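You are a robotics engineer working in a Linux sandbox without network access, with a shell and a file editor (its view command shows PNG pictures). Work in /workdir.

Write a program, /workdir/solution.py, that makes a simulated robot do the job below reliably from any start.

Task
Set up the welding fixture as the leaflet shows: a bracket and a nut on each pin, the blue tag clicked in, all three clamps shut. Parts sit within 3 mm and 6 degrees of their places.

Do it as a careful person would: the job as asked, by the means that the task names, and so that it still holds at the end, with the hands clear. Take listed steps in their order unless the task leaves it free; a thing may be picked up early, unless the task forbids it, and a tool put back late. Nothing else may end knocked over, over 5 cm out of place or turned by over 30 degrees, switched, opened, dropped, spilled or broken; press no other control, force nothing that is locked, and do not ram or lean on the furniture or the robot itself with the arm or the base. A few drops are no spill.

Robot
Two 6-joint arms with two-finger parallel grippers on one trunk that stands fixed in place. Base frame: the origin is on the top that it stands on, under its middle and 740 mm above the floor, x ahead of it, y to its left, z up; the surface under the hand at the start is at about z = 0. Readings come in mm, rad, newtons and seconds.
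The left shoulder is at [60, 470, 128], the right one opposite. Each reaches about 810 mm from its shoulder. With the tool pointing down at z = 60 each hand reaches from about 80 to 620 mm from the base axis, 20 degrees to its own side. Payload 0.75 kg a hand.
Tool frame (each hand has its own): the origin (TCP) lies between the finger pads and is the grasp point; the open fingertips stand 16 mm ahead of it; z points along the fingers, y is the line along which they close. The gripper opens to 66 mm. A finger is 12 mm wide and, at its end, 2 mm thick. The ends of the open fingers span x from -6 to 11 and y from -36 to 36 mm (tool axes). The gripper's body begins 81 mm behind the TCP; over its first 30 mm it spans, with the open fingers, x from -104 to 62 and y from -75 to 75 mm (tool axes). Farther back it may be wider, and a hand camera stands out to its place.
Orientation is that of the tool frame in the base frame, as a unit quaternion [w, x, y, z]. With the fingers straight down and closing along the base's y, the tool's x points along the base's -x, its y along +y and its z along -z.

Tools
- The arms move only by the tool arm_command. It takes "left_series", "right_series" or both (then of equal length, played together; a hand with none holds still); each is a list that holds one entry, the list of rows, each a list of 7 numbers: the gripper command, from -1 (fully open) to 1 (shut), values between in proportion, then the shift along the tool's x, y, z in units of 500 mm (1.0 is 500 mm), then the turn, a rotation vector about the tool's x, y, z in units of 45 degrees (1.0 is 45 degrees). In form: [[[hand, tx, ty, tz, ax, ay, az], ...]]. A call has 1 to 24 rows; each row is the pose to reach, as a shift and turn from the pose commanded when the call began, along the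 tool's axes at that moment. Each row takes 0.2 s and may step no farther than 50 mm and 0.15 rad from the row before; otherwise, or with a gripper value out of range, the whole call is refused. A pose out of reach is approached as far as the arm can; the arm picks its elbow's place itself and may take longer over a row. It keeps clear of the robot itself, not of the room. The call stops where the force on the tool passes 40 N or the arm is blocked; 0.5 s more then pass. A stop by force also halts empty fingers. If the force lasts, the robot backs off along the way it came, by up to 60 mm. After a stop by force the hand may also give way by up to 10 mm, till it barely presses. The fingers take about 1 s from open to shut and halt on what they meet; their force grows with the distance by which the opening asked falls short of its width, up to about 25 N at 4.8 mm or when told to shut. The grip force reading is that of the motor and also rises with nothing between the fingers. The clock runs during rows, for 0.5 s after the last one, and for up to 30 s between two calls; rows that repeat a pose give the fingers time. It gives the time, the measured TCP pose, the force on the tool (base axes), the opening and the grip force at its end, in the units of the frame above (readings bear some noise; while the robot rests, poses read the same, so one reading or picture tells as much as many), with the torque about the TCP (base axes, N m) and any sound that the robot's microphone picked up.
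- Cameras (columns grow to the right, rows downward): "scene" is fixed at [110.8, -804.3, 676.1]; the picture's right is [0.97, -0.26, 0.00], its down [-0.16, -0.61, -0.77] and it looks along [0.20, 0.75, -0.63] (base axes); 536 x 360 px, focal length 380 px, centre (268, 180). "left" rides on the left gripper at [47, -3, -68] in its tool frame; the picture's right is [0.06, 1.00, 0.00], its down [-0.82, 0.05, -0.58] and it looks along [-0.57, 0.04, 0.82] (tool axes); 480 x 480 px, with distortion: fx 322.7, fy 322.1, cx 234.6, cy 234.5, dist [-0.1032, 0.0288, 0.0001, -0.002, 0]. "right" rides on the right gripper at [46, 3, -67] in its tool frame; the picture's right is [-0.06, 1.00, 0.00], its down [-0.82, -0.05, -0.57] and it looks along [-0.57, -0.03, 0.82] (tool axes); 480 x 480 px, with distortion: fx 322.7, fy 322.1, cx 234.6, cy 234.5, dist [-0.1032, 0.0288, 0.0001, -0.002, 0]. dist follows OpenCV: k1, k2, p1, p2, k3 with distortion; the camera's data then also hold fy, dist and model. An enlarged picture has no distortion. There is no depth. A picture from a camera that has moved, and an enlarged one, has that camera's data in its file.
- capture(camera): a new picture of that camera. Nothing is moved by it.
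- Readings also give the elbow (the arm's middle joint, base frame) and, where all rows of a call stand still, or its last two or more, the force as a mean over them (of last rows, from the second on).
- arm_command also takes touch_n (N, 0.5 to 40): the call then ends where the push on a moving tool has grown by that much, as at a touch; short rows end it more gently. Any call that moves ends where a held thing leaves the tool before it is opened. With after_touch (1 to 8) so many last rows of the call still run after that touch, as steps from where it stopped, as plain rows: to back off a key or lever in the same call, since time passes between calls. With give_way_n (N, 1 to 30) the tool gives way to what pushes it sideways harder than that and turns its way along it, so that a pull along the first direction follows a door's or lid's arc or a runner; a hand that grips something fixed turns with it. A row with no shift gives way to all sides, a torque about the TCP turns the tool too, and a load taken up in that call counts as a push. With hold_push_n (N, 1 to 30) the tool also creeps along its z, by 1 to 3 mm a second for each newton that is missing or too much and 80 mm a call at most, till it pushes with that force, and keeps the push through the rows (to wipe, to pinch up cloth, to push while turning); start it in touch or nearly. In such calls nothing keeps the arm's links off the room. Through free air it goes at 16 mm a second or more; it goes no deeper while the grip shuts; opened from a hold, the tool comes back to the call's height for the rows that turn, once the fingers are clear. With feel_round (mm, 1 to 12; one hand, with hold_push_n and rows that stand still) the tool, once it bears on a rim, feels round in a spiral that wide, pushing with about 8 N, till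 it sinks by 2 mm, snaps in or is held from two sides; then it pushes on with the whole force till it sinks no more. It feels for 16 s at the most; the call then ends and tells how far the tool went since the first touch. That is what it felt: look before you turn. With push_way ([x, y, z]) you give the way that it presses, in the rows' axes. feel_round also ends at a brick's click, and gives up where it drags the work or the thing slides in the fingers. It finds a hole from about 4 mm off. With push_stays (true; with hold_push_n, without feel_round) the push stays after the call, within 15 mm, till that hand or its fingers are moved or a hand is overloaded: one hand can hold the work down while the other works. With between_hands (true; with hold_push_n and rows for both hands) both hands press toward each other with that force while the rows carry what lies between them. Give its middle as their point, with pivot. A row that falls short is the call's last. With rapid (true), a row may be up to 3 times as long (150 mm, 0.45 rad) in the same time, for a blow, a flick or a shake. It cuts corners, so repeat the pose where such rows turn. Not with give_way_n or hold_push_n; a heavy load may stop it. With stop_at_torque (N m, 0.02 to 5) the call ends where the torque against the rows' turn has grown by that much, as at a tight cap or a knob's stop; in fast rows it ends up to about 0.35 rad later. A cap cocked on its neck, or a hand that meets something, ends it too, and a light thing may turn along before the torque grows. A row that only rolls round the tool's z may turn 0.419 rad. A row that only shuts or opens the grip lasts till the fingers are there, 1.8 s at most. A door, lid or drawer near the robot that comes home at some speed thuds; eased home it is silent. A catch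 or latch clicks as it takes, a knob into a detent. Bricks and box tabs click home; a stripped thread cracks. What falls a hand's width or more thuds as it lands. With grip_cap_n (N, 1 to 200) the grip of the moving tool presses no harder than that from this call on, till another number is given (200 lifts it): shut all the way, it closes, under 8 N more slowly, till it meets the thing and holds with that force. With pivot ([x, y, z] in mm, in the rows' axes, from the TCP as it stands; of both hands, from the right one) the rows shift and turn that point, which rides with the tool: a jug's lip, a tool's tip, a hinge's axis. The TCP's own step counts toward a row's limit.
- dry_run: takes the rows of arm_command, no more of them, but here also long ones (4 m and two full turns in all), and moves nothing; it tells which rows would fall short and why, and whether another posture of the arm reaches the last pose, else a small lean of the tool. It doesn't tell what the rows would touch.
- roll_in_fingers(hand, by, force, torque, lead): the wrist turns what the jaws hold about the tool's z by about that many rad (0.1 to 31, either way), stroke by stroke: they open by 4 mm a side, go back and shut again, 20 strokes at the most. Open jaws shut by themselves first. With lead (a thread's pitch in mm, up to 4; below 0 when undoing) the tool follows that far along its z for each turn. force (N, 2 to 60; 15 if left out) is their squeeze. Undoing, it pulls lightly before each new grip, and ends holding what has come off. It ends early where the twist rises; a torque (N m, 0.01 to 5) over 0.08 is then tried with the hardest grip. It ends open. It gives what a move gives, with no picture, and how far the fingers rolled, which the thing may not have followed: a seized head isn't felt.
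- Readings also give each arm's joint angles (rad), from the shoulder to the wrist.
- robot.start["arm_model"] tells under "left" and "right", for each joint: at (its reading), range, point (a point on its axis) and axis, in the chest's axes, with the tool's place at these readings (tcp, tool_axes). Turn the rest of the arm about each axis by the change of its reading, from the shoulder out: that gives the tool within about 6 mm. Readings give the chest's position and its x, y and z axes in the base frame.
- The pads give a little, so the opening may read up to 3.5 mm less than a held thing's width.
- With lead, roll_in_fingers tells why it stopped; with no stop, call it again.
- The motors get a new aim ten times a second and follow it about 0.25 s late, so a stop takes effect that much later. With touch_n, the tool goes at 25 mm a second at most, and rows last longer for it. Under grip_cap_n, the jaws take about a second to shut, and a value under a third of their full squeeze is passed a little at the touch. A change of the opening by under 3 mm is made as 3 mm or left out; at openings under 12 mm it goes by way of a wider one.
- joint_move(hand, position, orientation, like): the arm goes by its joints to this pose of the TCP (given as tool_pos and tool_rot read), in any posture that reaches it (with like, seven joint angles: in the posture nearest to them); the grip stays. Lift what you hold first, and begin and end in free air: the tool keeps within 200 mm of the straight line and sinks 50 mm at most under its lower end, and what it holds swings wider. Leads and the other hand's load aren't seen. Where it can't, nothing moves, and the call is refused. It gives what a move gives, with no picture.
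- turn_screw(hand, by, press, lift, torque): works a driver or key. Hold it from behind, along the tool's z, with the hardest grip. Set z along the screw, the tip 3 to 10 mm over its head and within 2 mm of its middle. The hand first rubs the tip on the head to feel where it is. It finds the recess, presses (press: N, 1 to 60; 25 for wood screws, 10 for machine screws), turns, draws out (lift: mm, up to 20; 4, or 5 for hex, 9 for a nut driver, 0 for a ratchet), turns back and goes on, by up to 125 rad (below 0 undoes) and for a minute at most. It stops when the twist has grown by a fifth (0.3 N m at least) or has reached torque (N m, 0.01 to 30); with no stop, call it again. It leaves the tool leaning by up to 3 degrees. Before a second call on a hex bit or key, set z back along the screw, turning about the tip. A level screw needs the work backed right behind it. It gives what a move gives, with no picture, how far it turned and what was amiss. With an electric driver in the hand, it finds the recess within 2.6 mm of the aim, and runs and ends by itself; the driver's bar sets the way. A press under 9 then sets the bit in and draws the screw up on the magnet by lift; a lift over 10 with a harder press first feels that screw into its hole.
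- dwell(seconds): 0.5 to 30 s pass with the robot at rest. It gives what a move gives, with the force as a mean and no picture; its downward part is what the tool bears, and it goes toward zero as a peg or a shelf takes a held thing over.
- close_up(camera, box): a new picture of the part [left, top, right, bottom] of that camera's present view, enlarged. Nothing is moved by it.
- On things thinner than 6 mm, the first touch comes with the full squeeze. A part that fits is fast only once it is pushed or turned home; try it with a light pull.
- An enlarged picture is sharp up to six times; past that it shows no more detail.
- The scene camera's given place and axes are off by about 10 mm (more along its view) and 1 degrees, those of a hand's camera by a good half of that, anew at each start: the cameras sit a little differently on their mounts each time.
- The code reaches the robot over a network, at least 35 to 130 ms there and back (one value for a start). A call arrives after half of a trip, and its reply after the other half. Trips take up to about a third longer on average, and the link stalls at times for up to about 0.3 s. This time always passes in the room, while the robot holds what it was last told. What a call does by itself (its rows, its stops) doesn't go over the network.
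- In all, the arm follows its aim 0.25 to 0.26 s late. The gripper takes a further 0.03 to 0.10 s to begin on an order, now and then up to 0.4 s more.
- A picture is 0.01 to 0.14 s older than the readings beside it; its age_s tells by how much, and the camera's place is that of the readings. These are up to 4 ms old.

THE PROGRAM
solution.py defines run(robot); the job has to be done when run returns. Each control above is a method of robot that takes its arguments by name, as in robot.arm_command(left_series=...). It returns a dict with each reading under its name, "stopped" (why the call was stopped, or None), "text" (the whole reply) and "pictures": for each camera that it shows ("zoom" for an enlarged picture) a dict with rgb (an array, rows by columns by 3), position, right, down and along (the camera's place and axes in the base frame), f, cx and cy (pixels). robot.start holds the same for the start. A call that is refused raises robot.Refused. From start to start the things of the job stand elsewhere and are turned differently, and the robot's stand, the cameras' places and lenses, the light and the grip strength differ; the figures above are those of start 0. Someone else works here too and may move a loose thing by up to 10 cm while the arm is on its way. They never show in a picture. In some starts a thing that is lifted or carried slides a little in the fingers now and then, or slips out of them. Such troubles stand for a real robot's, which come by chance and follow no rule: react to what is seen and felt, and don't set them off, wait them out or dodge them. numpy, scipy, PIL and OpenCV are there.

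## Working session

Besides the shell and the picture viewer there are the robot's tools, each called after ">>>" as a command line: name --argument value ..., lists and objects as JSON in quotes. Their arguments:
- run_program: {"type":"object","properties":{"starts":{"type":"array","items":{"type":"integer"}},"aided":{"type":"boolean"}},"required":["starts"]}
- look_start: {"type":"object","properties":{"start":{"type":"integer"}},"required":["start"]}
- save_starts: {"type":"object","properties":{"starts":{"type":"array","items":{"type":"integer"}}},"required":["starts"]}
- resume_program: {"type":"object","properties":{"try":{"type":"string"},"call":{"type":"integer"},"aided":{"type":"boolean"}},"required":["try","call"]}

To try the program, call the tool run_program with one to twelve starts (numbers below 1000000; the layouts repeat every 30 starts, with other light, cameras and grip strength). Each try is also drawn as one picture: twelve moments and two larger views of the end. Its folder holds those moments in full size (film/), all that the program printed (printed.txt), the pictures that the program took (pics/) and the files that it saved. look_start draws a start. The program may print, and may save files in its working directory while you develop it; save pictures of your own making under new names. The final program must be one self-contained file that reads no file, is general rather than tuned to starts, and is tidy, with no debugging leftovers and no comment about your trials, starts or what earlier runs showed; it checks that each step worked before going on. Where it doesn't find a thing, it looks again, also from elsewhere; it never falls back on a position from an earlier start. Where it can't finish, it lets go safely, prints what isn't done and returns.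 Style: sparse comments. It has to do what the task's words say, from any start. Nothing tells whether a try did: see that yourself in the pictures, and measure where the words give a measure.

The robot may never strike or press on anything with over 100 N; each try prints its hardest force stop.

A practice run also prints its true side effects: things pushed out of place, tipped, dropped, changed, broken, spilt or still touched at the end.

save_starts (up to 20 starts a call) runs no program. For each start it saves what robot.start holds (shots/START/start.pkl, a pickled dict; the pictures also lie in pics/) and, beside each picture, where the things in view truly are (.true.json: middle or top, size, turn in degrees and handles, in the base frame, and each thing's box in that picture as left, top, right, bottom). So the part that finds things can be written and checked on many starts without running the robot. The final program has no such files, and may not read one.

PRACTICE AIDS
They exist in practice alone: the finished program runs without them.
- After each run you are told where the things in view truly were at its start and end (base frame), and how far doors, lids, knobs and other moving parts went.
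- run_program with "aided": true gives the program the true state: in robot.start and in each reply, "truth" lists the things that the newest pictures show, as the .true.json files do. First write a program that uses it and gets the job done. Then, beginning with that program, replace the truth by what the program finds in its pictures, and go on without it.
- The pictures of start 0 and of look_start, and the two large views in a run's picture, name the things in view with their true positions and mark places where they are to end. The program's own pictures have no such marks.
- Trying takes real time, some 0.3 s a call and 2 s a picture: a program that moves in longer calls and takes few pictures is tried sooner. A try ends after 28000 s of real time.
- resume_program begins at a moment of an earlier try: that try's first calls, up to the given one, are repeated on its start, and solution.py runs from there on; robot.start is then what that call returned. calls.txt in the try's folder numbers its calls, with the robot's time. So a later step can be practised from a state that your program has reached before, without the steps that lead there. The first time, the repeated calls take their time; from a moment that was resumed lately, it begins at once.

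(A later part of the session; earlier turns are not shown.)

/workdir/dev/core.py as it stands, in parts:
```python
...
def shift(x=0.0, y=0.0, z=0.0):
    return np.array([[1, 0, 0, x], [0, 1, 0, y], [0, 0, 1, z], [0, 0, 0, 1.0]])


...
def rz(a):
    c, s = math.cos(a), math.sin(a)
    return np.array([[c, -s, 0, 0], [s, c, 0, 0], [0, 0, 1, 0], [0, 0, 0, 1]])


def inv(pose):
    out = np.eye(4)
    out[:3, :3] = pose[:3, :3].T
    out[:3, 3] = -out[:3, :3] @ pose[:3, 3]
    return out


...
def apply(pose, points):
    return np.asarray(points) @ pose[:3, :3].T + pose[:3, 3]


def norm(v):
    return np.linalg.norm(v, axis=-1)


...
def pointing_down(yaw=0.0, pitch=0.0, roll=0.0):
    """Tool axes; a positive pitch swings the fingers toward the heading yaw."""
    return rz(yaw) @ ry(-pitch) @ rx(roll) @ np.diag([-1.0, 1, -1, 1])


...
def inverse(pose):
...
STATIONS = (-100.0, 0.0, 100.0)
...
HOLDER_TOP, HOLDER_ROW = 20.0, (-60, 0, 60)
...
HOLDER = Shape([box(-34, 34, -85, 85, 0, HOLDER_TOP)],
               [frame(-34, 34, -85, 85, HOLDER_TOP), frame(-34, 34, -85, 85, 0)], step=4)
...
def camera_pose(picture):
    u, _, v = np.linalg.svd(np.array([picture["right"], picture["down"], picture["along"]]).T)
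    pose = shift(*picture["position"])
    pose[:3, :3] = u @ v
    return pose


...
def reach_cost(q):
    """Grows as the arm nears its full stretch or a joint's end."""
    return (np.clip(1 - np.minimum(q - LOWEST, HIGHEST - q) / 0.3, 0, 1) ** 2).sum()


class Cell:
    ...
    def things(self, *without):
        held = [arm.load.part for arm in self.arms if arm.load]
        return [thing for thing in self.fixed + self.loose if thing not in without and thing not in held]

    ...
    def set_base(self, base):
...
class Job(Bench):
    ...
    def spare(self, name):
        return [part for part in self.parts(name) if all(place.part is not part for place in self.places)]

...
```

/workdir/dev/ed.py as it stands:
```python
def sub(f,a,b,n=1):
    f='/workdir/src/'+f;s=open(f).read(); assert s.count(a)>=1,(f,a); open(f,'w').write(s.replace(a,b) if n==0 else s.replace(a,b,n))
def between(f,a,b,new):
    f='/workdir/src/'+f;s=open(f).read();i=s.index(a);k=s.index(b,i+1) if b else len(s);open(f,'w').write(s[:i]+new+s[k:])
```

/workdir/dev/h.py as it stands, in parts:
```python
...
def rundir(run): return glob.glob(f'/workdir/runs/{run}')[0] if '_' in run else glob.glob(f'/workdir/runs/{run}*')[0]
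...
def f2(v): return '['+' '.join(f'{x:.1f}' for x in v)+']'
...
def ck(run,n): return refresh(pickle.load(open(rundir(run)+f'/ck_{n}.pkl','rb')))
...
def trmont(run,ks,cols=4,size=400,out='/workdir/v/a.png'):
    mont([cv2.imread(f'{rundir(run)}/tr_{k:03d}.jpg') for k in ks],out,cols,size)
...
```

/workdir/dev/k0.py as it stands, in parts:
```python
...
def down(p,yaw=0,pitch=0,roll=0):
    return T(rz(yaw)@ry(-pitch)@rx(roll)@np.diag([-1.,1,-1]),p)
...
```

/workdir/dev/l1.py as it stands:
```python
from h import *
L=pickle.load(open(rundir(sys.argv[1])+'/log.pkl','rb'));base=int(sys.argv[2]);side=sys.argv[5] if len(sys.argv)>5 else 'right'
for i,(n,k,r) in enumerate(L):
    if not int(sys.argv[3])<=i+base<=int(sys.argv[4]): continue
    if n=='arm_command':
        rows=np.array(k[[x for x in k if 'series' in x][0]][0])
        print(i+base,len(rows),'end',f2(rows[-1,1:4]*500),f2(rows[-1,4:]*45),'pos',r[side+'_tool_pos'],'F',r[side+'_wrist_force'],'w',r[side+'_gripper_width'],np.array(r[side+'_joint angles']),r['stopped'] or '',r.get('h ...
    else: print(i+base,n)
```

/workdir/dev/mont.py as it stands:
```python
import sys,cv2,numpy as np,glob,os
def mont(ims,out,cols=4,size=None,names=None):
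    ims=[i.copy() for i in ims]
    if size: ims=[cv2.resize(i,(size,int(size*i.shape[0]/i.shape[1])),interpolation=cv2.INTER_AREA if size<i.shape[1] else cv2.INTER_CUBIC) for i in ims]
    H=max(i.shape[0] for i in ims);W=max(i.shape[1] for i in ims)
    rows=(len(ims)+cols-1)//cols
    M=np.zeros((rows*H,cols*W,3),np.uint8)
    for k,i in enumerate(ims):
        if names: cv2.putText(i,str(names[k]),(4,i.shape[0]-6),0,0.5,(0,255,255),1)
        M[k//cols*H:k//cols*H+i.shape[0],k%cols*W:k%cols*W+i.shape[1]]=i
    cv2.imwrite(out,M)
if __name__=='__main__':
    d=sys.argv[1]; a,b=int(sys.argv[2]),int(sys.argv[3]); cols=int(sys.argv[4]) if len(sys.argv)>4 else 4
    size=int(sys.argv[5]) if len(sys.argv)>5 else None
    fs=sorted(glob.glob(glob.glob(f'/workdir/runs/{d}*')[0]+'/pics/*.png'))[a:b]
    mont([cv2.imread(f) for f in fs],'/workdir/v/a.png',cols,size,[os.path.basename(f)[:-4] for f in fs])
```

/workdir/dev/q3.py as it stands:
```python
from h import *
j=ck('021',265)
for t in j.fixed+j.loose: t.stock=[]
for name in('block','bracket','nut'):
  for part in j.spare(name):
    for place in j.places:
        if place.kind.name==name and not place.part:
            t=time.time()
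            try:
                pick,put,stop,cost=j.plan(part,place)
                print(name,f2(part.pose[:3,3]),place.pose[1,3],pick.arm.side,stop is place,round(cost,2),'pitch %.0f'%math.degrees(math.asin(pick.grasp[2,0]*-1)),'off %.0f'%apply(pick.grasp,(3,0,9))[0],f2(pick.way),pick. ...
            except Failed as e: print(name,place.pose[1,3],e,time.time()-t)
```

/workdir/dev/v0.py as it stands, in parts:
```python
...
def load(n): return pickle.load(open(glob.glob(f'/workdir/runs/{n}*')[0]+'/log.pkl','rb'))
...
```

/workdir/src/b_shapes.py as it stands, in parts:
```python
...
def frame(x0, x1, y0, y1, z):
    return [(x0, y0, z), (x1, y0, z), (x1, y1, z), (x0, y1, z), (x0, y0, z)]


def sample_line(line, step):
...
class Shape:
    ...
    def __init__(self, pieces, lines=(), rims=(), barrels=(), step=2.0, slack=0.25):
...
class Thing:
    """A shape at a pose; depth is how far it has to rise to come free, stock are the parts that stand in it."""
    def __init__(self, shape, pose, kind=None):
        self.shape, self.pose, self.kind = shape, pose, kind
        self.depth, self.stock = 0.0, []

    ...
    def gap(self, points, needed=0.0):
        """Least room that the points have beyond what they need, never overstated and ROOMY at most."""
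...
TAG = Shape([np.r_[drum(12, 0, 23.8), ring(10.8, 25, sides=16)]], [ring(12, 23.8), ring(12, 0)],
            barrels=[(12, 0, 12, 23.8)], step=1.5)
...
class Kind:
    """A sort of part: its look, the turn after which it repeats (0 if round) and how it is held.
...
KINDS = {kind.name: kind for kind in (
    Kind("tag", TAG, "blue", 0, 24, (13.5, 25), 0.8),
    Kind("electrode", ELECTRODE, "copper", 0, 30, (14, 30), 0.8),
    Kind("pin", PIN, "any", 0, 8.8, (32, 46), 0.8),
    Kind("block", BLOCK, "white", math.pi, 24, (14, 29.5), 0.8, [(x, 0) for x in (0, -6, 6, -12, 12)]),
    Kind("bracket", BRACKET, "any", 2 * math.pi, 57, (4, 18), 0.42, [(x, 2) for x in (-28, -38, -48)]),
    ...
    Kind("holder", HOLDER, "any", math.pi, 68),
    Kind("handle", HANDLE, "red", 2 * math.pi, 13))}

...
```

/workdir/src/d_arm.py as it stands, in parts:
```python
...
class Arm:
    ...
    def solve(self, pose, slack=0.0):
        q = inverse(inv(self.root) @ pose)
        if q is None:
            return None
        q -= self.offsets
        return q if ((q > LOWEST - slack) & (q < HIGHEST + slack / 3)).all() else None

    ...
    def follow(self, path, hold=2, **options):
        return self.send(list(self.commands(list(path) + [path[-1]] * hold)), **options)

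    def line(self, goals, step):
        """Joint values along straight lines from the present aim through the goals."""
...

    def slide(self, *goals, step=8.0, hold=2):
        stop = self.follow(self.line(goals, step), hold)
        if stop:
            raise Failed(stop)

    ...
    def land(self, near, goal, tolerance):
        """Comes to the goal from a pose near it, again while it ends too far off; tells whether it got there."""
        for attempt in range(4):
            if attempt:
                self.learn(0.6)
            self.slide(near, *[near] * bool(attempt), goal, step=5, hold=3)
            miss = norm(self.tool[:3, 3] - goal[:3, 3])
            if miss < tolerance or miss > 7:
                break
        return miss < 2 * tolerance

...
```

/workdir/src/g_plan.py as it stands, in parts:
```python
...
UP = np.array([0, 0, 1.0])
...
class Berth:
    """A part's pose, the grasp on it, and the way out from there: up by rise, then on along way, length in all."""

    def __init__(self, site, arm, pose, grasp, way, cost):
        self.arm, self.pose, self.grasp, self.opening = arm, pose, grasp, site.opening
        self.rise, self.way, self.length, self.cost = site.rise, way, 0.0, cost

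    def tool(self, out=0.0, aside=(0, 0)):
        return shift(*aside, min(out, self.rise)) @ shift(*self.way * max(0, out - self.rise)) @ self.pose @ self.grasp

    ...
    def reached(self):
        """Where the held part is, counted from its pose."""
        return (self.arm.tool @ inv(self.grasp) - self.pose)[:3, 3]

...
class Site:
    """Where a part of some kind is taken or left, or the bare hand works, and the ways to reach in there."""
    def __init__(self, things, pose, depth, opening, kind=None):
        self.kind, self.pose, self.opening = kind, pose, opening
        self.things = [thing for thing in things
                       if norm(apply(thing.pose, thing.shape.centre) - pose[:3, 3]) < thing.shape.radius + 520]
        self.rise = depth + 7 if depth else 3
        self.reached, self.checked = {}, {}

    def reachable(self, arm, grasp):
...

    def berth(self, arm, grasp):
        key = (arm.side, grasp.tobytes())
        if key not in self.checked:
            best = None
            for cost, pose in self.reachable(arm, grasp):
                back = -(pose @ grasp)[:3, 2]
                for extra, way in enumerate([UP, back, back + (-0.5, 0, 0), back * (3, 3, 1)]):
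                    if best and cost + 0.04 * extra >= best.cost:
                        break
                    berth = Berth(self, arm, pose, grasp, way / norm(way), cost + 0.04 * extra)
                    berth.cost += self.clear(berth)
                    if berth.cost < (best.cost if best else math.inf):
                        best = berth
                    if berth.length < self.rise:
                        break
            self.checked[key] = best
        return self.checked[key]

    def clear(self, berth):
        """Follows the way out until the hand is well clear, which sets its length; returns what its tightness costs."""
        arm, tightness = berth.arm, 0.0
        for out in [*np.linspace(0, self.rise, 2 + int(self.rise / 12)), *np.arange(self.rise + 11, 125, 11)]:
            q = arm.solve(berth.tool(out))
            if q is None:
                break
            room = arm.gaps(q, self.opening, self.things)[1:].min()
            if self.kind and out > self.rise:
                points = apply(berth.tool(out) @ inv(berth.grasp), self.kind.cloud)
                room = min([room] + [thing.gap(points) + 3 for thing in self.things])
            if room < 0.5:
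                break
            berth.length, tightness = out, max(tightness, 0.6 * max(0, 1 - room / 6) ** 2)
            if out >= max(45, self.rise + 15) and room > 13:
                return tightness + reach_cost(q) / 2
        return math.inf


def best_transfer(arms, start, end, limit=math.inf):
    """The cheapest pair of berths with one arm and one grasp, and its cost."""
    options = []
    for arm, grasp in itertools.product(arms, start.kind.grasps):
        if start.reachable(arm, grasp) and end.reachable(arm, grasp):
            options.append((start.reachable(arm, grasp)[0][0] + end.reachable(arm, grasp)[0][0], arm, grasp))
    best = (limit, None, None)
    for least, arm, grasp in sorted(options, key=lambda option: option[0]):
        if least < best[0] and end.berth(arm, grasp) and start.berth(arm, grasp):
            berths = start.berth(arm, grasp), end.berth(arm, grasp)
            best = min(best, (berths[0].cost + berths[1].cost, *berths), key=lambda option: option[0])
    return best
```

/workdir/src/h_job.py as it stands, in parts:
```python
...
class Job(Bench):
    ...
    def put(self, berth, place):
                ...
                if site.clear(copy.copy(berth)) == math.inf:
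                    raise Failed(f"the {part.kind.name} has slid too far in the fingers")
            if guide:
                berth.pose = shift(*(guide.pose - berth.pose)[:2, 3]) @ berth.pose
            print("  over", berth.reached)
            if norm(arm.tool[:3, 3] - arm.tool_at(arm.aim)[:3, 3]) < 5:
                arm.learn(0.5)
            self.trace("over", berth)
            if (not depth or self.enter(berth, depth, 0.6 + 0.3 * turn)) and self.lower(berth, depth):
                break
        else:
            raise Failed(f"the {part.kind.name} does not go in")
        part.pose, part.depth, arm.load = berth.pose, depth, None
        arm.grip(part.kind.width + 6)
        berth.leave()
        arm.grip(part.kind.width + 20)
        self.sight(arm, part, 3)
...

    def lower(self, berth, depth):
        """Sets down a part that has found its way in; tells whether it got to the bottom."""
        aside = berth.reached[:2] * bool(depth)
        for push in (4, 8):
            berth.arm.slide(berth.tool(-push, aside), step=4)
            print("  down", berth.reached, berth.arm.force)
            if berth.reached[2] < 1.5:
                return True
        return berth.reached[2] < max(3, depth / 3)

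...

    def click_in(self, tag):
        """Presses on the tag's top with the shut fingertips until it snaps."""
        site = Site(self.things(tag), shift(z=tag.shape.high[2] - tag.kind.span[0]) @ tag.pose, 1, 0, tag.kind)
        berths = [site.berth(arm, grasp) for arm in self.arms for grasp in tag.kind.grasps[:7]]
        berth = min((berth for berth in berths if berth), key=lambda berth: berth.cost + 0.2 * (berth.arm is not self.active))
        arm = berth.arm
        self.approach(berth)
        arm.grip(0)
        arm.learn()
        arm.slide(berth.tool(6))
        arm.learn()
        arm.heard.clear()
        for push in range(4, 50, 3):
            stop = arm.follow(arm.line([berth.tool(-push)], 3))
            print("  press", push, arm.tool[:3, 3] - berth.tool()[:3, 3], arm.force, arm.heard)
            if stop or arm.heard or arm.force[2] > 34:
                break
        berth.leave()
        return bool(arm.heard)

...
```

>>> resume_program --try "027_start6" --call 308

```text
start 6: the program crashed; ended at 689 s after 25 calls; force stops 0; side effects: fix bracket2 is still touched; picture: runs/030_start6/film.png
truly, at the start (base frame, mm): copper electrode middle [417.0, -314.0, 15.0], turned -112.0 degrees; white rest block middle [517.0, -199.0, 21.0], turned -20.0 degrees; bracket blank middle [185.0, 345.0, 17.0], turned 12.0 degrees; weld nut middle [193.0, -165.0, 24.0], turned -98.0 degrees; copper electrode middle [277.0, -473.0, 15.0], turned -159.0 degrees; black locating pin middle [248.0, -209.0, 31.0], turned -98.0 degrees; white rest block middle [47.0, -173.0, 21.0], turned -82.0 degrees; bracket blank middle [388.0, 481.0, 17.0], turned -135.0 degrees; weld nut middle [253.0, -173.0, 24.0], turned -98.0 degrees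; copper electrode middle [324.0, -351.0, 15.0], turned 28.0 degrees; black locating pin middle [307.0, -217.0, 31.0], turned -98.0 degrees; white rest block middle [405.0, -220.0, 21.0], turned 117.0 degrees; bracket blank middle [444.0, 205.0, 17.0], turned 84.0 degrees; weld nut middle [312.0, -182.0, 24.0], turned -98.0 degrees; blue data tag middle [407.0, -150.0, 13.0], turned 83.0 degrees; middle red clamp middle [404.0, 50.0, 79.0], turned to 90.0 degrees (shut 0.0, open 90.0)
truly, at the end (base frame, mm): copper electrode middle [245.0, -50.0, 23.0], turned -66.0 degrees; white rest block middle [321.0, 50.0, 29.0], turned 90.0 degrees; bracket blank middle [185.0, 345.0, 17.0], turned 12.0 degrees; weld nut middle [192.0, -168.0, 24.0], turned -98.0 degrees; white rest block middle [320.0, 149.0, 29.0], turned 90.0 degrees; bracket blank middle [259.0, 148.0, 55.0], turned -180.0 degrees; weld nut middle [251.0, -176.0, 24.0], turned -98.0 degrees; copper electrode middle [244.0, 50.0, 23.0], turned 74.0 degrees; white rest block middle [320.0, -50.0, 29.0], turned -90.0 degrees; bracket blank middle [450.0, 198.0, 19.0], turned 83.0 degrees; weld nut middle [310.0, -184.0, 24.0], turned -97.0 degrees; blue data tag middle [183.0, 0.0, 21.0], turned 82.0 degrees; left red clamp middle [404.0, 150.0, 79.0], turned to 90.0 degrees (shut 0.0, open 90.0); middle red clamp middle [404.0, 50.0, 79.0], turned to 90.0 degrees (shut 0.0, open 90.0); leaflet middle [609.0, 65.0, 133.0], turned -89.0 degrees; right red clamp middle [404.0, -50.0, 79.0], turned to 90.0 degrees (shut 0.0, open 90.0)
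truly, parts that move: middle red clamp turns from 0 (shut) to 90 (open) degrees: 90 at the start, 90 to 90 on the way, 90 at the end; right red clamp turns from 0 (shut) to 90 (open) degrees: 90 at the start, 90 to 90 on the way, 90 at the end; left red clamp turns from 0 (shut) to 90 (open) degrees: 90 at the start, 90 to 90 on the way, 90 at the end
Traceback (most recent call last):
  File "solution.py", line 7, in run
    while any(not p.part for p in j.places): j.step(); D.ckpt('step')
                                             ~~~~~~^^
  File "/workdir/dev/core.py", line 1498, in step
    self.take(part, pick)
    ~~~~~~~~~^^^^^^^^^^^^
  File "/workdir/dev/core.py", line 1364, in take
    raise Failed(f"the fingers did not get round the {kind.name}")
core.Failed: the fingers did not get round the bracket
```

```bash
cd /workdir/dev; cat ../runs/030_start6/trace.txt; python3 l1.py 030 308 327 340 left; python3 -c "
from h import *
import glob
n=len(glob.glob(rundir('030')+'/tr_*.jpg'));trmont('030',range(2,n+1),3,480)"
```

```text
308 move bracket left True 0.58 0
311 #1 take bracket l [-0.2 -1.8 0.0 0.0 0.0 -1.2] 182 0.85 1.00 x1.0
313 #2 take bracket l [0.2 0.4 -0.0 -0.0 0.0 0.2] 184 0.82 1.00 x1.0
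315   grip bracket [-0.4 0.5 -0.2 0.1 0.1 0.1] 56.4
319 #3 load bracket l [-0.3 -0.7 0.7 0.0 0.2 -0.4] 179 0.80 0.99 x1.0
321 #4 load bracket l [0.0 0.3 0.1 0.1 -0.3 -0.7] 179 0.84 0.99 x1.0
321   over [-1.0 -0.3 29.7]
321 ckpt over
322   press 5 [0.0 0.0] [-0.4 -1.4 -4.4] [0.9 -2.0 2.0]
323   press 12 [-0.4 -1.4] [0.2 -2.2 -12.2] [0.9 -1.7 1.9]
324   down [0.7 -2.1 0.1] [-0.0 2.3 17.2]
328 #5 take bracket l [-1.2 2.9 0.1 -0.0 0.0 0.8] 165 0.80 1.00 x1.4
328 ckpt step
328 move bracket left True 1.6 17
330 #6 take bracket l [1.0 -0.7 -0.1 -0.0 -0.0 -0.3] 188 0.80 0.99 x1.5
332 #7 take bracket l [-0.4 -0.3 0.0 -0.0 0.0 -0.4] 186 0.91 0.99 x1.0
327 2 end [0.0 0.0 0.0] [0.0 0.0 0.0] pos [277.1, 144.7, 109.2] F [1.5, -2.8, -2.9] w 66.0 [ 1.    0.17  0.    1.76 -0.03  1.2   1.05]  
328 close_up
329 22 end [-169.8 99.2 52.4] [8.5 13.8 -83.1] pos [445.2, 247.3, 78.3] F [1.1, -0.6, 4.6] w 62.1 [0.41 0.31 0.   1.69 0.29 1.06 1.78]  
330 close_up
331 10 end [28.2 -1.9 46.7] [0.3 0.4 0.6] pos [444.0, 214.4, 41.6] F [-11.6, 10.3, 7.9] w 62.4 [0.48 0.41 0.   1.67 0.3  0.97 1.81]  
332 capture
333 9 end [10.8 2.7 26.7] [-0.1 0.2 0.6] pos [449.3, 200.9, 39.8] F [-15.0, 17.3, 25.6] w 63.0 [0.5  0.42 0.   1.66 0.32 0.92 1.82]  
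```

View /workdir/v/a.png

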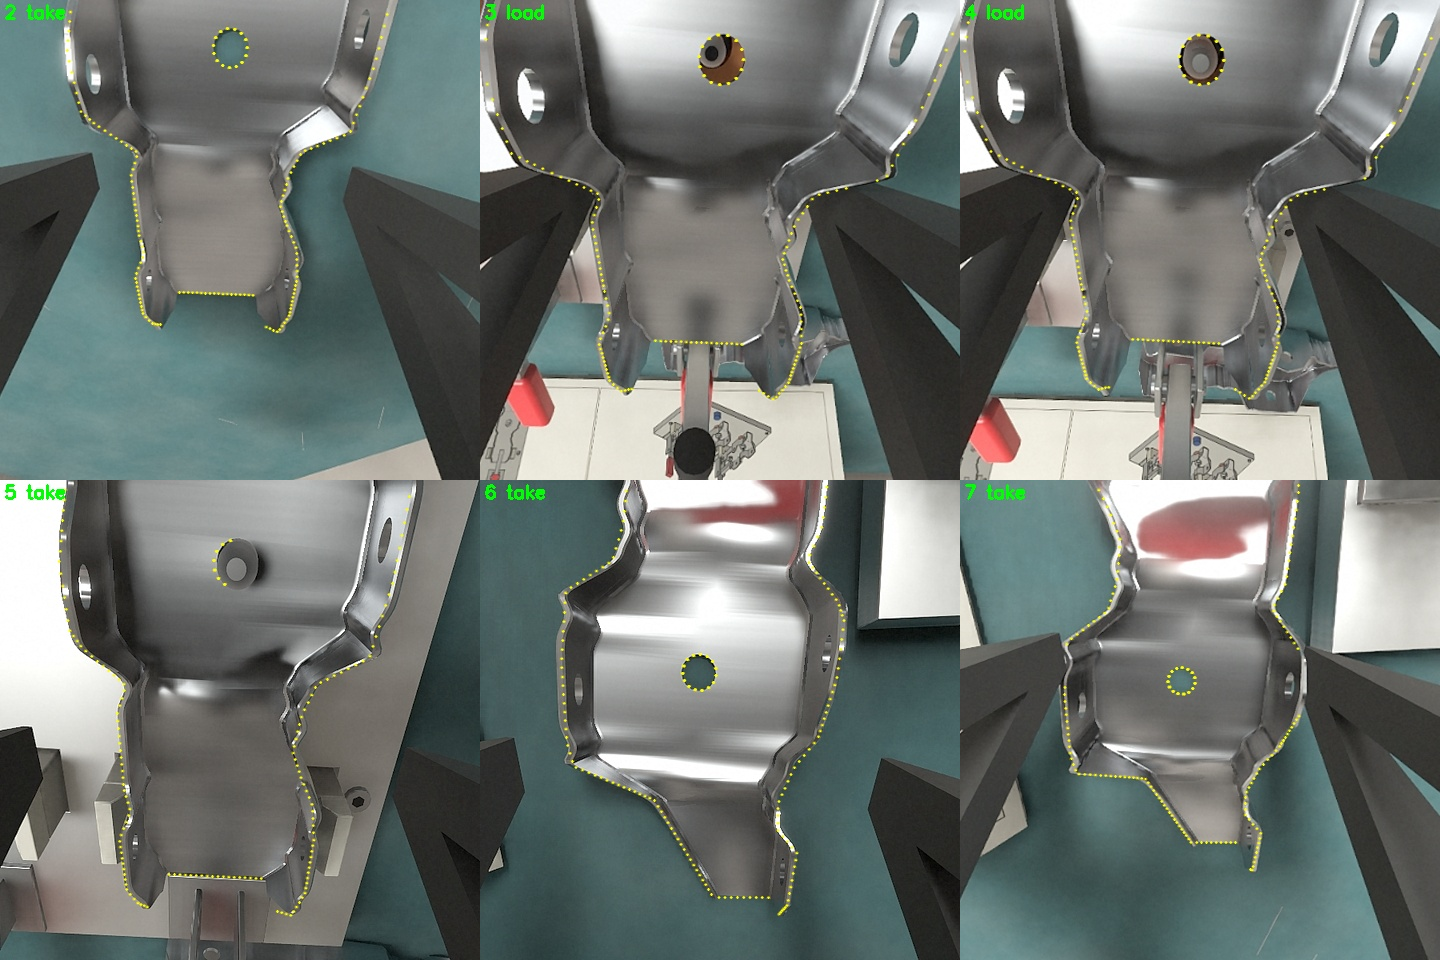

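```bash
cd /workdir/dev; cat > e1.py <<'E'
from ed import *
sub('g_plan.py','''    def __init__(self, site, arm, pose, grasp, way, cost):
        self.arm, self.pose, self.grasp, self.opening = arm, pose, grasp, site.opening
        self.rise, self.way, self.length, self.cost = site.rise, way, 0.0, cost
''','''    def __init__(self, arm, pose, grasp, opening, rise, way):
        self.arm, self.pose, self.grasp, self.opening = arm, pose, grasp, opening
        self.rise, self.way, self.length, self.cost = rise, way / norm(way), 0.0, 0.0
''')
between('g_plan.py','        self.rise = depth + 7','        self.reached,','''        self.rises = [depth + 7] if depth else [3, 28]
''')
between('g_plan.py','    def berth(self','def best_transfer','''    def berth(self, arm, grasp):
        key = (arm.side, grasp.tobytes())
        if key not in self.checked:
            best = None
            for cost, pose in self.reachable(arm, grasp):
                back = -(pose @ grasp)[:3, 2]
                ways = [(self.rises[0], UP), *itertools.product(self.rises, (back, back + (-0.5, 0, 0), back * (3, 3, 1)))]
                for extra, (rise, way) in enumerate(ways):
                    if best and cost + 0.03 * extra >= best.cost:
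                        break
                    berth = Berth(arm, pose, grasp, self.opening, rise, way)
                    berth.cost = cost + 0.03 * extra + self.clear(berth)
                    if berth.cost < (best.cost if best else math.inf):
                        best = berth
                    if berth.length < self.rises[0]:
                        break
            self.checked[key] = best
        return self.checked[key]

    def clear(self, berth):
        """Follows the way out until the hand is well clear, which sets its length; returns what its tightness costs."""
        arm, rise, tightness = berth.arm, berth.rise, 0.0
        own = [Thing(self.kind.shape, berth.pose)] if self.kind else []
        for out in [*np.linspace(0, rise, 2 + int(rise / 12)), *np.arange(rise + 11, 140, 11)]:
            q = arm.solve(berth.tool(out))
            if q is None:
                break
            gaps = arm.gaps(q, self.opening, self.things + own)[1:]
            gaps[len(gaps) - len(own):] = 3 * gaps[len(gaps) - len(own):] + 2
            room = gaps.min()
            if own and (out > rise or out > self.rises[0]):
                points = apply(berth.tool(out) @ inv(berth.grasp), self.kind.cloud)
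                room = min([room] + [thing.gap(points) + 3 for thing in self.things])
            if room < 0.5:
                break
            berth.length, tightness = out, max(tightness, 0.6 * max(0, 1 - room / 6) ** 2)
            if out >= max(45, rise + 15) and room > 13:
                return tightness + reach_cost(q) / 2
        return math.inf


''')
sub('g_plan.py','(out > rise or out > self.rises[0])','out > self.rises[0]')
sub('b_shapes.py','''    Kind("handle",''','''    Kind("button", TAG, "blue", 0, 0, (26, 26), 0.45),
    Kind("handle",''')
between('h_job.py','        site = Site(self.things(tag)','        berth = min(','''        button = KINDS["button"]
        site = Site(self.things(tag), tag.pose, 1, 0, button)
        berths = [site.berth(arm, grasp) for arm in self.arms for grasp in button.grasps]
''')
sub('d_arm.py','''    def slide(self, *goals, step=8.0, hold=2):
        stop = self.follow(self.line(goals, step), hold)''','''    def slide(self, *goals, step=8.0, hold=2, **options):
        stop = self.follow(self.line(goals, step), hold, **options)''')
sub('d_arm.py','goal, step=5, hold=3)','goal, step=4, hold=3, touch_n=15)')
between('h_job.py','    def lower(','    def click_in','''    def lower(self, berth, depth, aside):
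        """Sets down a part that has found its way in; tells whether it got to the bottom."""
        for push in (3, 8):
            berth.arm.slide(berth.tool(-push, aside), step=4)
            print("  down", berth.reached, berth.arm.force)
            if berth.reached[2] < 1.5:
                return True
        return berth.reached[2] < max(3, depth / 3)

    def enter(self, berth, depth, spread):
        """Taps round the opening, each time where it most likely is; tells whether the part went in and down."""
        arm, holes = berth.arm, self.chance.normal(size=(300, 2)) * spread
        odds, aim, trim = np.ones(len(holes)), np.zeros(2), np.zeros(2)

        def sinks(by):
            arm.slide(berth.tool(depth - by, aim + trim), step=3.5)
            if berth.reached[2] > depth + 1.5 or depth - by / 2 < berth.reached[2] < depth - 1.5:
                arm.slide(berth.tool(depth - by - 4, aim + trim), step=3.5)
            print("  press", by, aim + trim, berth.reached - (0, 0, depth), arm.force)
            trim[:] += 0.5 * (aim - berth.reached[:2])
            return berth.reached[2] < depth - by * 0.6

        for attempt in range(4):
            if attempt:
                arm.slide(berth.tool(depth + 7, aim + trim), hold=1)
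            if sinks(5) and (depth < 15 or sinks(12)) and self.lower(berth, depth, aim + trim):
                return True
            odds *= np.where(norm(holes - berth.reached[:2]) < 0.6, 0.2, 1)
            aim = holes[((norm(holes[:, None] - holes) < 0.9) @ odds).argmax()]
        return False

''')
sub('h_job.py','if (not depth or self.enter(berth, depth, 0.6 + 0.3 * turn)) and self.lower(berth, depth):','if self.enter(berth, depth, 0.6 + 0.3 * turn) if depth else self.lower(berth, depth, (0, 0)):')
E
python3 e1.py; python3 build.py; python3 q3.py
```

```text
block [160.2 -269.7 -0.1] -100.0 right True 0.98 pitch -24 off 6 [0.0 0.0 1.0] 69 [-0.0 -0.4 0.9] 61.0 0.7s
block [160.2 -269.7 -0.1] 0.0 right True 0.98 pitch -24 off 6 [0.0 0.0 1.0] 69 [-0.0 -0.4 0.9] 61.0 0.4s
block [272.2 -249.0 -0.1] -100.0 right True 0.99 pitch -24 off 6 [0.0 0.0 1.0] 47 [-0.0 -0.4 0.9] 61.0 0.8s
block [272.2 -249.0 -0.1] 0.0 right True 0.99 pitch -24 off 6 [0.0 0.0 1.0] 47 [-0.0 -0.4 0.9] 61.0 0.5s
bracket -100.85710718935536 no hand can bring the bracket to its place 11.023226499557495
bracket -1.6328395666123594 no hand can bring the bracket to its place 11.013131618499756
bracket 98.98587538008601 no hand can bring the bracket to its place 10.235289335250854
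bracket [133.4 420.4 0.3] -100.85710718935536 left True 0.94 pitch -9 off -38 [0.0 0.0 1.0] 47 [0.0 0.0 1.0] 52 0.7s
bracket [133.4 420.4 0.3] -1.6328395666123594 left True 0.7 pitch 9 off -28 [0.0 0.0 1.0] 47 [0.0 0.0 1.0] 52 0.4s
bracket [133.4 420.4 0.3] 98.98587538008601 left True 0.7 pitch 9 off -28 [0.0 0.0 1.0] 47 [0.0 0.0 1.0] 52 0.4s
bracket [-46.0 298.1 0.2] -100.85710718935536 left True 0.92 pitch -9 off -38 [0.0 0.0 1.0] 47 [0.0 0.0 1.0] 52 0.8s
bracket [-46.0 298.1 0.2] -1.6328395666123594 left True 0.7 pitch 9 off -28 [0.0 0.0 1.0] 80 [0.0 0.0 1.0] 52 0.4s
bracket [-46.0 298.1 0.2] 98.98587538008601 left True 0.7 pitch 9 off -28 [0.0 0.0 1.0] 80 [0.0 0.0 1.0] 52 0.4s
nut [-51.9 -215.5 19.9] -100.85710718935536 right True 0.38 pitch -0 off 0 [0.0 0.0 1.0] 46.12161502677749 [0.0 0.0 1.0] 50 2.1s
nut [-51.9 -215.5 19.9] -1.6328395666123594 right True 0.39 pitch -0 off 0 [0.0 0.0 1.0] 46.12161502677749 [0.0 0.0 1.0] 50 2.1s
nut [-51.9 -215.5 19.9] 98.98587538008601 right True 1.18 pitch 24 off -2 [0.0 0.0 1.0] 46.12161502677749 [-0.2 -0.4 0.9] 50 1.5s
nut [7.6 -223.6 19.9] -100.85710718935536 right True 0.38 pitch -0 off 0 [0.0 0.0 1.0] 46.111040396416485 [0.0 0.0 1.0] 50 1.9s
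nut [7.6 -223.6 19.9] -1.6328395666123594 right True 0.39 pitch -0 off 0 [0.0 0.0 1.0] 46.111040396416485 [0.0 0.0 1.0] 50 1.8s
nut [7.6 -223.6 19.9] 98.98587538008601 right True 1.18 pitch 24 off -2 [0.0 0.0 1.0] 46.111040396416485 [-0.2 -0.4 0.9] 50 0.8s
nut [67.0 -231.7 19.9] -100.85710718935536 right True 0.38 pitch -0 off 0 [0.0 0.0 1.0] 46.10046576605548 [0.0 0.0 1.0] 50 2.0s
nut [67.0 -231.7 19.9] -1.6328395666123594 right True 0.38 pitch -0 off 0 [0.0 0.0 1.0] 46.10046576605548 [0.0 0.0 1.0] 50 1.8s
nut [67.0 -231.7 19.9] 98.98587538008601 right True 1.18 pitch 24 off -2 [0.0 0.0 1.0] 46.10046576605548 [-0.2 -0.4 0.9] 50 0.8s
```

```bash
cd /workdir/dev; cat > q4.py <<'E'
from h import *
j=ck('027',308)
names={id(t):(t.kind.name if t.kind else 'fixed%d'%j.fixed.index(t)) for t in j.fixed+j.loose}
part=max(j.spare('bracket'),key=lambda p:p.pose[0,3])
arm=j.arms[1];things=j.things(part)
for x in (-24,-28,-33,-38):
  for z0 in (4,8):
    for pitch in (0,.15,.3,.42):
        depth=(18-z0)/2
        g=shift(x,2,z0+depth*math.cos(pitch)+5*math.sin(pitch))@pointing_down(math.pi,pitch)@shift(-3,0,depth-16)
        q=arm.solve(part.pose@g);gp=arm.gaps(q,62,things)[2:];k=gp.argmin();k2=gp.argsort()[1]
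        print(x,z0,pitch,f2((part.pose@g)[:3,2]),'own %.1f'%arm.gaps(q,62,[part])[2],round(gp[k],1),names[id(things[k])],round(gp[k2],1),names[id(things[k2])])
E
python3 q4.py; cat q1.py; sed -n 1,40p p2.py
```

```text
-24 4 0 [0.0 0.0 -1.0] own -1.0 0.8 fixed0 8.1 fixed10
-24 4 0.15 [-0.0 -0.1 -1.0] own -1.0 0.9 fixed0 14.3 fixed7
-24 4 0.3 [-0.0 -0.3 -1.0] own -1.2 1.1 fixed0 18.0 fixed10
-24 4 0.42 [-0.0 -0.4 -0.9] own -1.2 0.5 fixed0 19.3 fixed10
-24 8 0 [0.0 0.0 -1.0] own -0.7 2.0 fixed0 8.1 fixed10
-24 8 0.15 [-0.0 -0.1 -1.0] own -0.8 2.5 fixed0 14.6 fixed7
-24 8 0.3 [-0.0 -0.3 -1.0] own -1.0 2.6 fixed0 18.5 fixed7
-24 8 0.42 [-0.0 -0.4 -0.9] own -1.0 2.5 fixed0 20.0 fixed1
-28 4 0 [0.0 0.0 -1.0] own 0.0 0.4 fixed0 5.0 fixed10
-28 4 0.15 [-0.0 -0.1 -1.0] own -1.3 0.5 fixed0 11.7 fixed7
-28 4 0.3 [-0.0 -0.3 -1.0] own -1.2 0.5 fixed0 14.6 fixed10
-28 4 0.42 [-0.0 -0.4 -0.9] own -1.4 0.5 fixed0 15.3 fixed10
-28 8 0 [0.0 0.0 -1.0] own 1.0 2.0 fixed0 5.0 fixed10
-28 8 0.15 [-0.0 -0.1 -1.0] own -0.4 2.1 fixed0 11.8 fixed7
-28 8 0.3 [-0.0 -0.3 -1.0] own -1.0 2.2 fixed0 15.2 fixed10
-28 8 0.42 [-0.0 -0.4 -0.9] own -1.0 2.3 fixed0 16.1 fixed10
-33 4 0 [0.0 0.0 -1.0] own 3.4 -0.1 fixed0 0.0 fixed10
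-33 4 0.15 [-0.0 -0.1 -1.0] own 1.3 -0.0 fixed0 7.7 fixed10
-33 4 0.3 [-0.0 -0.3 -1.0] own -1.1 -0.0 fixed0 11.2 fixed10
-33 4 0.42 [-0.0 -0.4 -0.9] own -1.4 0.0 fixed0 11.3 fixed10
-33 8 0 [0.0 0.0 -1.0] own 3.4 0.0 fixed10 1.6 fixed0
-33 8 0.15 [-0.0 -0.1 -1.0] own 2.3 1.6 fixed0 7.9 fixed10
-33 8 0.3 [-0.0 -0.3 -1.0] own 0.5 1.8 fixed0 11.7 fixed10
-33 8 0.42 [-0.0 -0.4 -0.9] own -1.0 1.8 fixed0 11.5 fixed10
-38 4 0 [0.0 0.0 -1.0] own 3.7 -4.7 fixed10 -2.0 fixed7
-38 4 0.15 [-0.0 -0.1 -1.0] own 3.9 -0.1 fixed0 3.4 fixed10
-38 4 0.3 [-0.0 -0.3 -1.0] own 1.9 -0.3 fixed0 6.4 fixed10
-38 4 0.42 [-0.0 -0.4 -0.9] own -0.9 -0.5 fixed0 7.5 fixed10
-38 8 0 [0.0 0.0 -1.0] own 4.2 -4.7 fixed10 -2.0 fixed7
-38 8 0.15 [-0.0 -0.1 -1.0] own 4.0 1.1 fixed0 3.7 fixed10
-38 8 0.3 [-0.0 -0.3 -1.0] own 3.7 1.3 fixed0 7.0 fixed10
-38 8 0.42 [-0.0 -0.4 -0.9] own 1.0 1.3 fixed0 8.3 fixed10
from h import *
print(len(BODY_CLOUD),len(FINGER_CLOUDS[1]),[len(k.cloud) for k in KINDS.values()])
j=ck('021',265)
place=[p for p in j.places if p.kind.name=='block'][1];part=j.spare('block')[0]
things=j.levers+j.fixed[-3:]+[t for t in j.loose if t is not part]
op=30
hand=np.concatenate([BODY_CLOUD]+[c+(0,s*op/2,0) for s,c in FINGER_CLOUDS.items()])
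ps=(-.6,-.52,-.45,-.38,-.3,-.22,.22,.3,.38,.45,.52,.6)
print('      ',' '.join('%8.2f'%p for p in ps))
for top in(17,45):
 for low in(14,19):
  for off in(0,5,10,15):
    row=[]
    for pitch in ps:
        depth=(29.5-low)/2;height=low+depth*math.cos(pitch)+5*abs(math.sin(pitch))
        tool=place.pose@shift(-off*np.sign(pitch),0,height)@pointing_down(0,pitch)@shift(-3,0,depth-16)
        g=np.min([[t.gap(apply(shift(z=o)@tool,hand)) for t in things] for o in np.linspace(0,top,7)],0)
        row.append('%5.1f %-2d'%(g.min(),g.argmin()))
    print(top,low,'%2d'%off,' '.join(row))
from h import *
from scipy.optimize import least_squares
j,Z=pickle.load(open('/workdir/runs/019_start6/z.pkl','rb'))
arm=j.berth.arm;seat=arm.load.seat
def model(par,eye):
    zc,rn,zk,rt,ch=par
    P=[];T=[]
    ae=math.atan2(eye[1],eye[0]);d=norm(eye[:2])
    def add(line,st=.5):
        p,t=sample_line(line,st);P.append(p);T.append(t)
    def lin(a,b,n):
        a,b=np.array(a),np.array(b);P.append(a+(b-a)*np.linspace(.05,.95,n)[:,None]);T.append(np.tile((b-a)/norm(b-a),(n,1)))
    def arc(r,z,w,n):
        a=ae+np.linspace(-w,w,n);P.append(np.c_[r*np.cos(a),r*np.sin(a),np.full(n,z)]);T.append(np.c_[-np.sin(a),np.cos(a),0*a])
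    for r0,z0,r1,z1,n in((6,ch,6,zc,30),(rn,zk-5,rn,zk,8),(rn,zk,rt,53,14)):
        k=(r0-r1)/(z1-z0);c=(r0-k*(eye[2]-z0))/d
        for s in(-1,1):
            a=ae+s*math.acos(np.clip(c,-1,1));lin((r0*math.cos(a),r0*math.sin(a),z0),(r1*math.cos(a),r1*math.sin(a),z1),n)
    arc(6,ch,1.3,24);arc(6,zc,1.6,30);arc(rn,zc,1.2,20);arc(rt,53,3.1,30)
    return np.concatenate(P),np.concatenate(T)
for ch in(0,.5,1.):
  x=np.r_[np.zeros(5),29,4.4,46,2.3]
  def pose(x): return seat@from_vector(np.r_[x[:5],0])
  for reach in(14,10,7,5,4,3,3):
    obs=[]
    for p,v,tool in Z[:2]:
        W=v.tool@pose(x);P,T=model(np.r_[x[5:],ch],apply(inv(W),v.eye))
        px,nn=v.normals(W,P,T);ok=((px>5)&(px<475)).all(1)
        off,f=nearest_edges(v.blurred(1.),px,nn,reach);obs.append((v,px+nn*off[:,None],nn,ok&f))
    def res(x):
        r=[]
        for v,t,nn,ok in obs:
            W=v.tool@pose(x);P,T=model(np.r_[x[5:],ch],apply(inv(W),v.eye));r.append((((v.project(W,P)-t)*nn).sum(1))[ok])
        return np.concatenate(r)
    s=least_squares(res,x,loss='cauchy',f_scale=reach/5);x=s.x
  print(ch,x[:3],x[3:5]*57.3,x[5:],np.median(abs(s.fun)),len(s.fun))
  print(' seat vs nominal',to_vector(j.berth.grasp@pose(x))*DEG)
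ims=[]
for p,v,tool in Z[:2]:
    W=v.tool@pose(x);P,T=model(np.r_[x[5:],ch],apply(inv(W),v.eye))
```

```bash
cd /workdir; ls shots/5 shots/5/pics; python3 - <<'E'
import json,glob,collections
for s in range(30):
    T={}
    for f in glob.glob(f'/workdir/shots/{s}/pics/*.true.json'):
        d=json.load(open(f))
        if s==5 and 'scene' in f: print(json.dumps(d)[:900])
        for t in (d if isinstance(d,list) else d['things']):
            T[(t['name'],tuple(t.get('middle') or t.get('top')))]=t
    print(s,dict(collections.Counter(k[0].split()[-1] for k in T)))
E
```

```text
shots/5:
pics
start.pkl

shots/5/pics:
000_left.json
000_left.png
000_left.true.json
000_right.json
000_right.png
000_right.true.json
000_scene.json
000_scene.png
000_scene.true.jsonTraceback (most recent call last):
  File "<stdin>", line 8, in <module>
TypeError: 'NoneType' object is not iterable
```

```bash
cd /workdir; python3 - <<'E'
import json,glob,collections
print(open('/workdir/shots/5/pics/000_scene.true.json').read()[:700])
for s in range(30):
    T={}
    for f in glob.glob(f'/workdir/shots/{s}/pics/*.true.json'):
        d=json.load(open(f))
        if not d: continue
        for t in (d if isinstance(d,list) else d['things']):
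            T[(t['name'],tuple(t.get('middle') or t.get('top')))]=t
    print(s,dict(collections.Counter(k[0].split()[-1] for k in T)))
E
```

```text
{"time_s": 0.0, "things": [{"name": "copper electrode", "centre": [386.0, -501.0, 15.0], "size": [30.0, 30.0, 30.0], "yaw": 102.0, "tilt": 0, "foot_top_z": [0.0, 30.0], "box": [390, 246, 405, 262]}, {"name": "black locating pin", "centre": [288.0, -268.0, 31.0], "size": [12.0, 12.0, 53.0], "yaw": -102.0, "tilt": 0, "foot_top_z": [4.0, 57.0], "box": [300, 203, 305, 212]}, {"name": "white rest block", "centre": [271.0, -512.0, 21.0], "size": [79.0, 24.0, 42.0], "yaw": 20.0, "tilt": 0, "foot_top_z": [0.0, 42.0], "box": [355, 268, 382, 307]}, {"name": "bracket blank", "centre": [102.0, 247.0, 17.0], "size": [165.0, 66.0, 34.0], "yaw": -72.0, "tilt": 0, "foot_top_z": [0.0, 35.0], "box": [107, 105Traceback (most recent call last):
  File "<stdin>", line 9, in <module>
TypeError: 'NoneType' object is not iterable
```

```bash
cd /workdir; cat > dev/truth.py <<'E'
import json,glob,collections
def truth(s):
    T={}
    for f in glob.glob(f'/workdir/shots/{s}/pics/*.true.json'):
        for t in json.load(open(f))['things'] or []:
            T[(t['name'],tuple(t.get('centre') or t.get('top')))]=t
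    return list(T.values())
if __name__=='__main__':
  for s in range(30):
    T=truth(s);print(s,dict(collections.Counter(t['name'].split()[-1] for t in T)),[(t['name'][:4],t['centre'][:2],t.get('yaw')) for t in T if t['name'].split()[-1] in('clamp','plate','leaflet')])
E
python3 dev/truth.py
```

```text
0 {'electrode': 3, 'pin': 3, 'block': 3, 'nut': 3, 'blank': 2, 'tag': 1, 'clamp': 1} [('midd', [454.0, 50.0], None)]
1 {'electrode': 3, 'pin': 3, 'block': 3, 'blank': 3, 'nut': 3, 'tag': 1} []
2 {'electrode': 3, 'pin': 3, 'block': 3, 'blank': 3, 'nut': 3, 'tag': 1} []
3 {'electrode': 3, 'pin': 3, 'block': 3, 'blank': 3, 'nut': 3, 'tag': 1} []
4 {'electrode': 3, 'pin': 3, 'block': 3, 'blank': 3, 'nut': 3, 'tag': 1} []
5 {'electrode': 3, 'pin': 3, 'block': 3, 'blank': 3, 'nut': 3, 'holder': 1} []
6 {'electrode': 3, 'block': 3, 'blank': 3, 'nut': 3, 'pin': 2, 'tag': 1, 'clamp': 1} [('midd', [404.0, 50.0], None)]
7 {'electrode': 3, 'pin': 3, 'block': 3, 'blank': 3, 'nut': 3, 'tag': 1} []
8 {'electrode': 3, 'pin': 3, 'block': 3, 'blank': 3, 'nut': 3, 'tag': 1} []
9 {'electrode': 3, 'pin': 3, 'block': 3, 'blank': 3, 'nut': 3, 'holder': 1} []
10 {'electrode': 3, 'pin': 3, 'block': 3, 'blank': 3, 'nut': 3, 'tag': 1} []
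11 {'electrode': 3, 'pin': 3, 'block': 3, 'blank': 3, 'nut': 3, 'tag': 1} []
12 {'electrode': 3, 'pin': 3, 'block': 3, 'blank': 3, 'nut': 3, 'tag': 1} []
13 {'electrode': 3, 'pin': 3, 'block': 3, 'blank': 3, 'nut': 3, 'tag': 1} []
14 {'electrode': 2, 'pin': 3, 'block': 3, 'blank': 3, 'nut': 3, 'tag': 1, 'clamp': 1} [('midd', [454.0, 0.0], None)]
15 {'electrode': 3, 'pin': 3, 'block': 3, 'blank': 3, 'nut': 3, 'tag': 1} []
16 {'electrode': 3, 'pin': 3, 'block': 3, 'blank': 3, 'nut': 3, 'tag': 1} []
17 {'electrode': 3, 'pin': 3, 'block': 3, 'blank': 3, 'nut': 3, 'tag': 1} []
18 {'electrode': 3, 'pin': 3, 'block': 3, 'blank': 3, 'nut': 3, 'clamp': 1} [('midd', [454.0, 50.0], None)]
19 {'electrode': 3, 'pin': 3, 'block': 3, 'blank': 3, 'nut': 3, 'tag': 1} []
20 {'electrode': 3, 'pin': 3, 'block': 3, 'blank': 3, 'nut': 3, 'tag': 1} []
21 {'electrode': 3, 'pin': 1, 'block': 3, 'blank': 3, 'holder': 1, 'clamp': 3, 'leaflet': 1} [('righ', [404.0, -150.0], None), ('leaf', [597.0, -104.0], -89.0), ('midd', [404.0, -50.0], None), ('left', [404.0, 50.0], None)]
22 {'electrode': 3, 'pin': 3, 'block': 3, 'blank': 3, 'nut': 3, 'tag': 1} []
23 {'electrode': 3, 'block': 3, 'blank': 3, 'pin': 1, 'tag': 1, 'holder': 1, 'clamp': 2, 'leaflet': 1} [('righ', [354.0, -100.0], None), ('left', [354.0, 100.0], None), ('leaf', [525.0, -86.0], -87.0)]
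24 {'electrode': 3, 'block': 3, 'blank': 3, 'pin': 2, 'nut': 2, 'tag': 1, 'holder': 1, 'clamp': 1} [('left', [404.0, 150.0], None)]
25 {'electrode': 3, 'pin': 3, 'block': 3, 'blank': 3, 'nut': 3, 'tag': 1} []
26 {'electrode': 3, 'pin': 3, 'block': 3, 'blank': 3, 'nut': 3, 'tag': 1} []
27 {'electrode': 3, 'pin': 1, 'block': 3, 'blank': 3, 'tag': 1, 'holder': 1, 'clamp': 3, 'leaflet': 1} [('righ', [454.0, -100.0], None), ('midd', [454.0, 0.0], None), ('left', [454.0, 100.0], None), ('leaf', [643.0, 11.0], -91.0)]
28 {'electrode': 3, 'block': 3, 'blank': 3, 'pin': 1, 'nut': 1, 'tag': 1, 'clamp': 3, 'holder': 1} [('midd', [454.0, 100.0], None), ('righ', [454.0, 0.0], None), ('left', [454.0, 200.0], None)]
29 {'electrode': 3, 'block': 3, 'blank': 3, 'pin': 2, 'nut': 2, 'tag': 1, 'clamp': 2} [('righ', [454.0, 0.0], None), ('midd', [454.0, 100.0], None)]
```

```bash
cd /workdir/dev; cat > synth.py <<'E'
from h import *
from truth import truth
def pocket(s):
    p=pickle.load(open(f'/workdir/shots/{s}/start.pkl','rb'))['pictures']['scene'];C=inv(camera_pose(p))
    r,g,b=cv2.split(cv2.GaussianBlur(p['rgb'].astype(np.float32),(0,0),1));teal=((g-r)/(g+r+12)>.11);red=cv2.dilate(np.uint8((r>1.9*g)&(r>1.7*b)&(g<1.3*b)),np.ones((9,9)))
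    def at(im,P):
        L=apply(C,P);u=np.round(L[:,:2]/L[:,2:]*p['f']+(p['cx'],p['cy'])).astype(int);u=np.clip(u,0,np.array(im.shape[::-1])-1);return im[u[:,1],u[:,0]].mean()
    best=[]
    for x,y in itertools.product((145,195,245,295,345),(-100,-50,0,50,100,150)):
        ins=np.array(list(itertools.product(np.linspace(-75,145,12),np.linspace(-150,150,14),[18])))+(x,y,0)
        out=sample_line(frame(-110,180,-185,185,0),15)[0]+(x,y,0)
        h=np.array([(132+d+x,y+k,66) for d in(40,60) for k in STATIONS])
        best.append((-2*at(teal,ins)+at(teal,out)+.5*at(red,h),x,y))
    return max(best)[1:]
class Fake:
    def __init__(s,k): s.start=pickle.load(open(f'/workdir/shots/{k}/start.pkl','rb'))
def synth(s):
    j=Job(Fake(s));x,y=pocket(s);B=shift(-x,-y);j.set_base(B);j.leaflet.pose=shift(258,0);j.pocket=(x,y)
    T=truth(s);N={'electrode':'electrode','block':'block','blank':'bracket','tag':'tag'}
    for t in T:
        n=N.get(t['name'].split()[-1])
        if n:
            k=KINDS[n];j.loose.append(Thing(k.shape,B@shift(*t['centre'][:2])@rz(math.radians(t['yaw']))@shift(*-k.shape.centre[:2]*(1,0)),k))
    pins=[t for t in T if t['name'].endswith('pin')];nuts=[t for t in T if t['name'].endswith('nut')];H=[t for t in T if t['name'].endswith('holder')]
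    yaw=math.radians(pins[0]['yaw'])
    P=B@(shift(*H[0]['centre'][:2])@rz(yaw) if H else shift(*np.mean([t['centre'][:2] for t in pins],0))@rz(yaw)@shift(-18))
    h=Thing(HOLDER,P,KINDS['holder']);h.stock=[Thing(k.shape,P@shift(x,y,z)@rz(math.pi/2),k) for k,x,z in((KINDS['pin'],18,4),(KINDS['nut'],-18,20)) for y in HOLDER_ROW]
    for p in h.stock: p.depth=26-p.pose[2,3]
    j.loose+=[h]+h.stock
    for a in j.arms: a.aim=a.q=inverse(shift(210, -20 * a.sign, 150) @ pointing_down())
    return j
if __name__=='__main__':
    print([(s,pocket(s)) for s in range(30)])
E
python3 synth.py
```

```text
[(0, (295, 50)), (1, (295, -100)), (2, (295, 0)), (3, (295, 100)), (4, (295, 0)), (5, (295, 0)), (6, (245, 0)), (7, (295, 100)), (8, (295, -100)), (9, (295, 150)), (10, (295, 0)), (11, (295, 100)), (12, (295, 50)), (13, (295, 150)), (14, (295, 0)), (15, (295, 0)), (16, (295, 100)), (17, (295, 50)), (18, (295, 50)), (19, (245, 50)), (20, (295, 0)), (21, (245, -50)), (22, (295, 0)), (23, (195, -50)), (24, (295, 0)), (25, (295, 0)), (26, (295, 50)), (27, (345, 0)), (28, (295, 100)), (29, (295, 100))]
```

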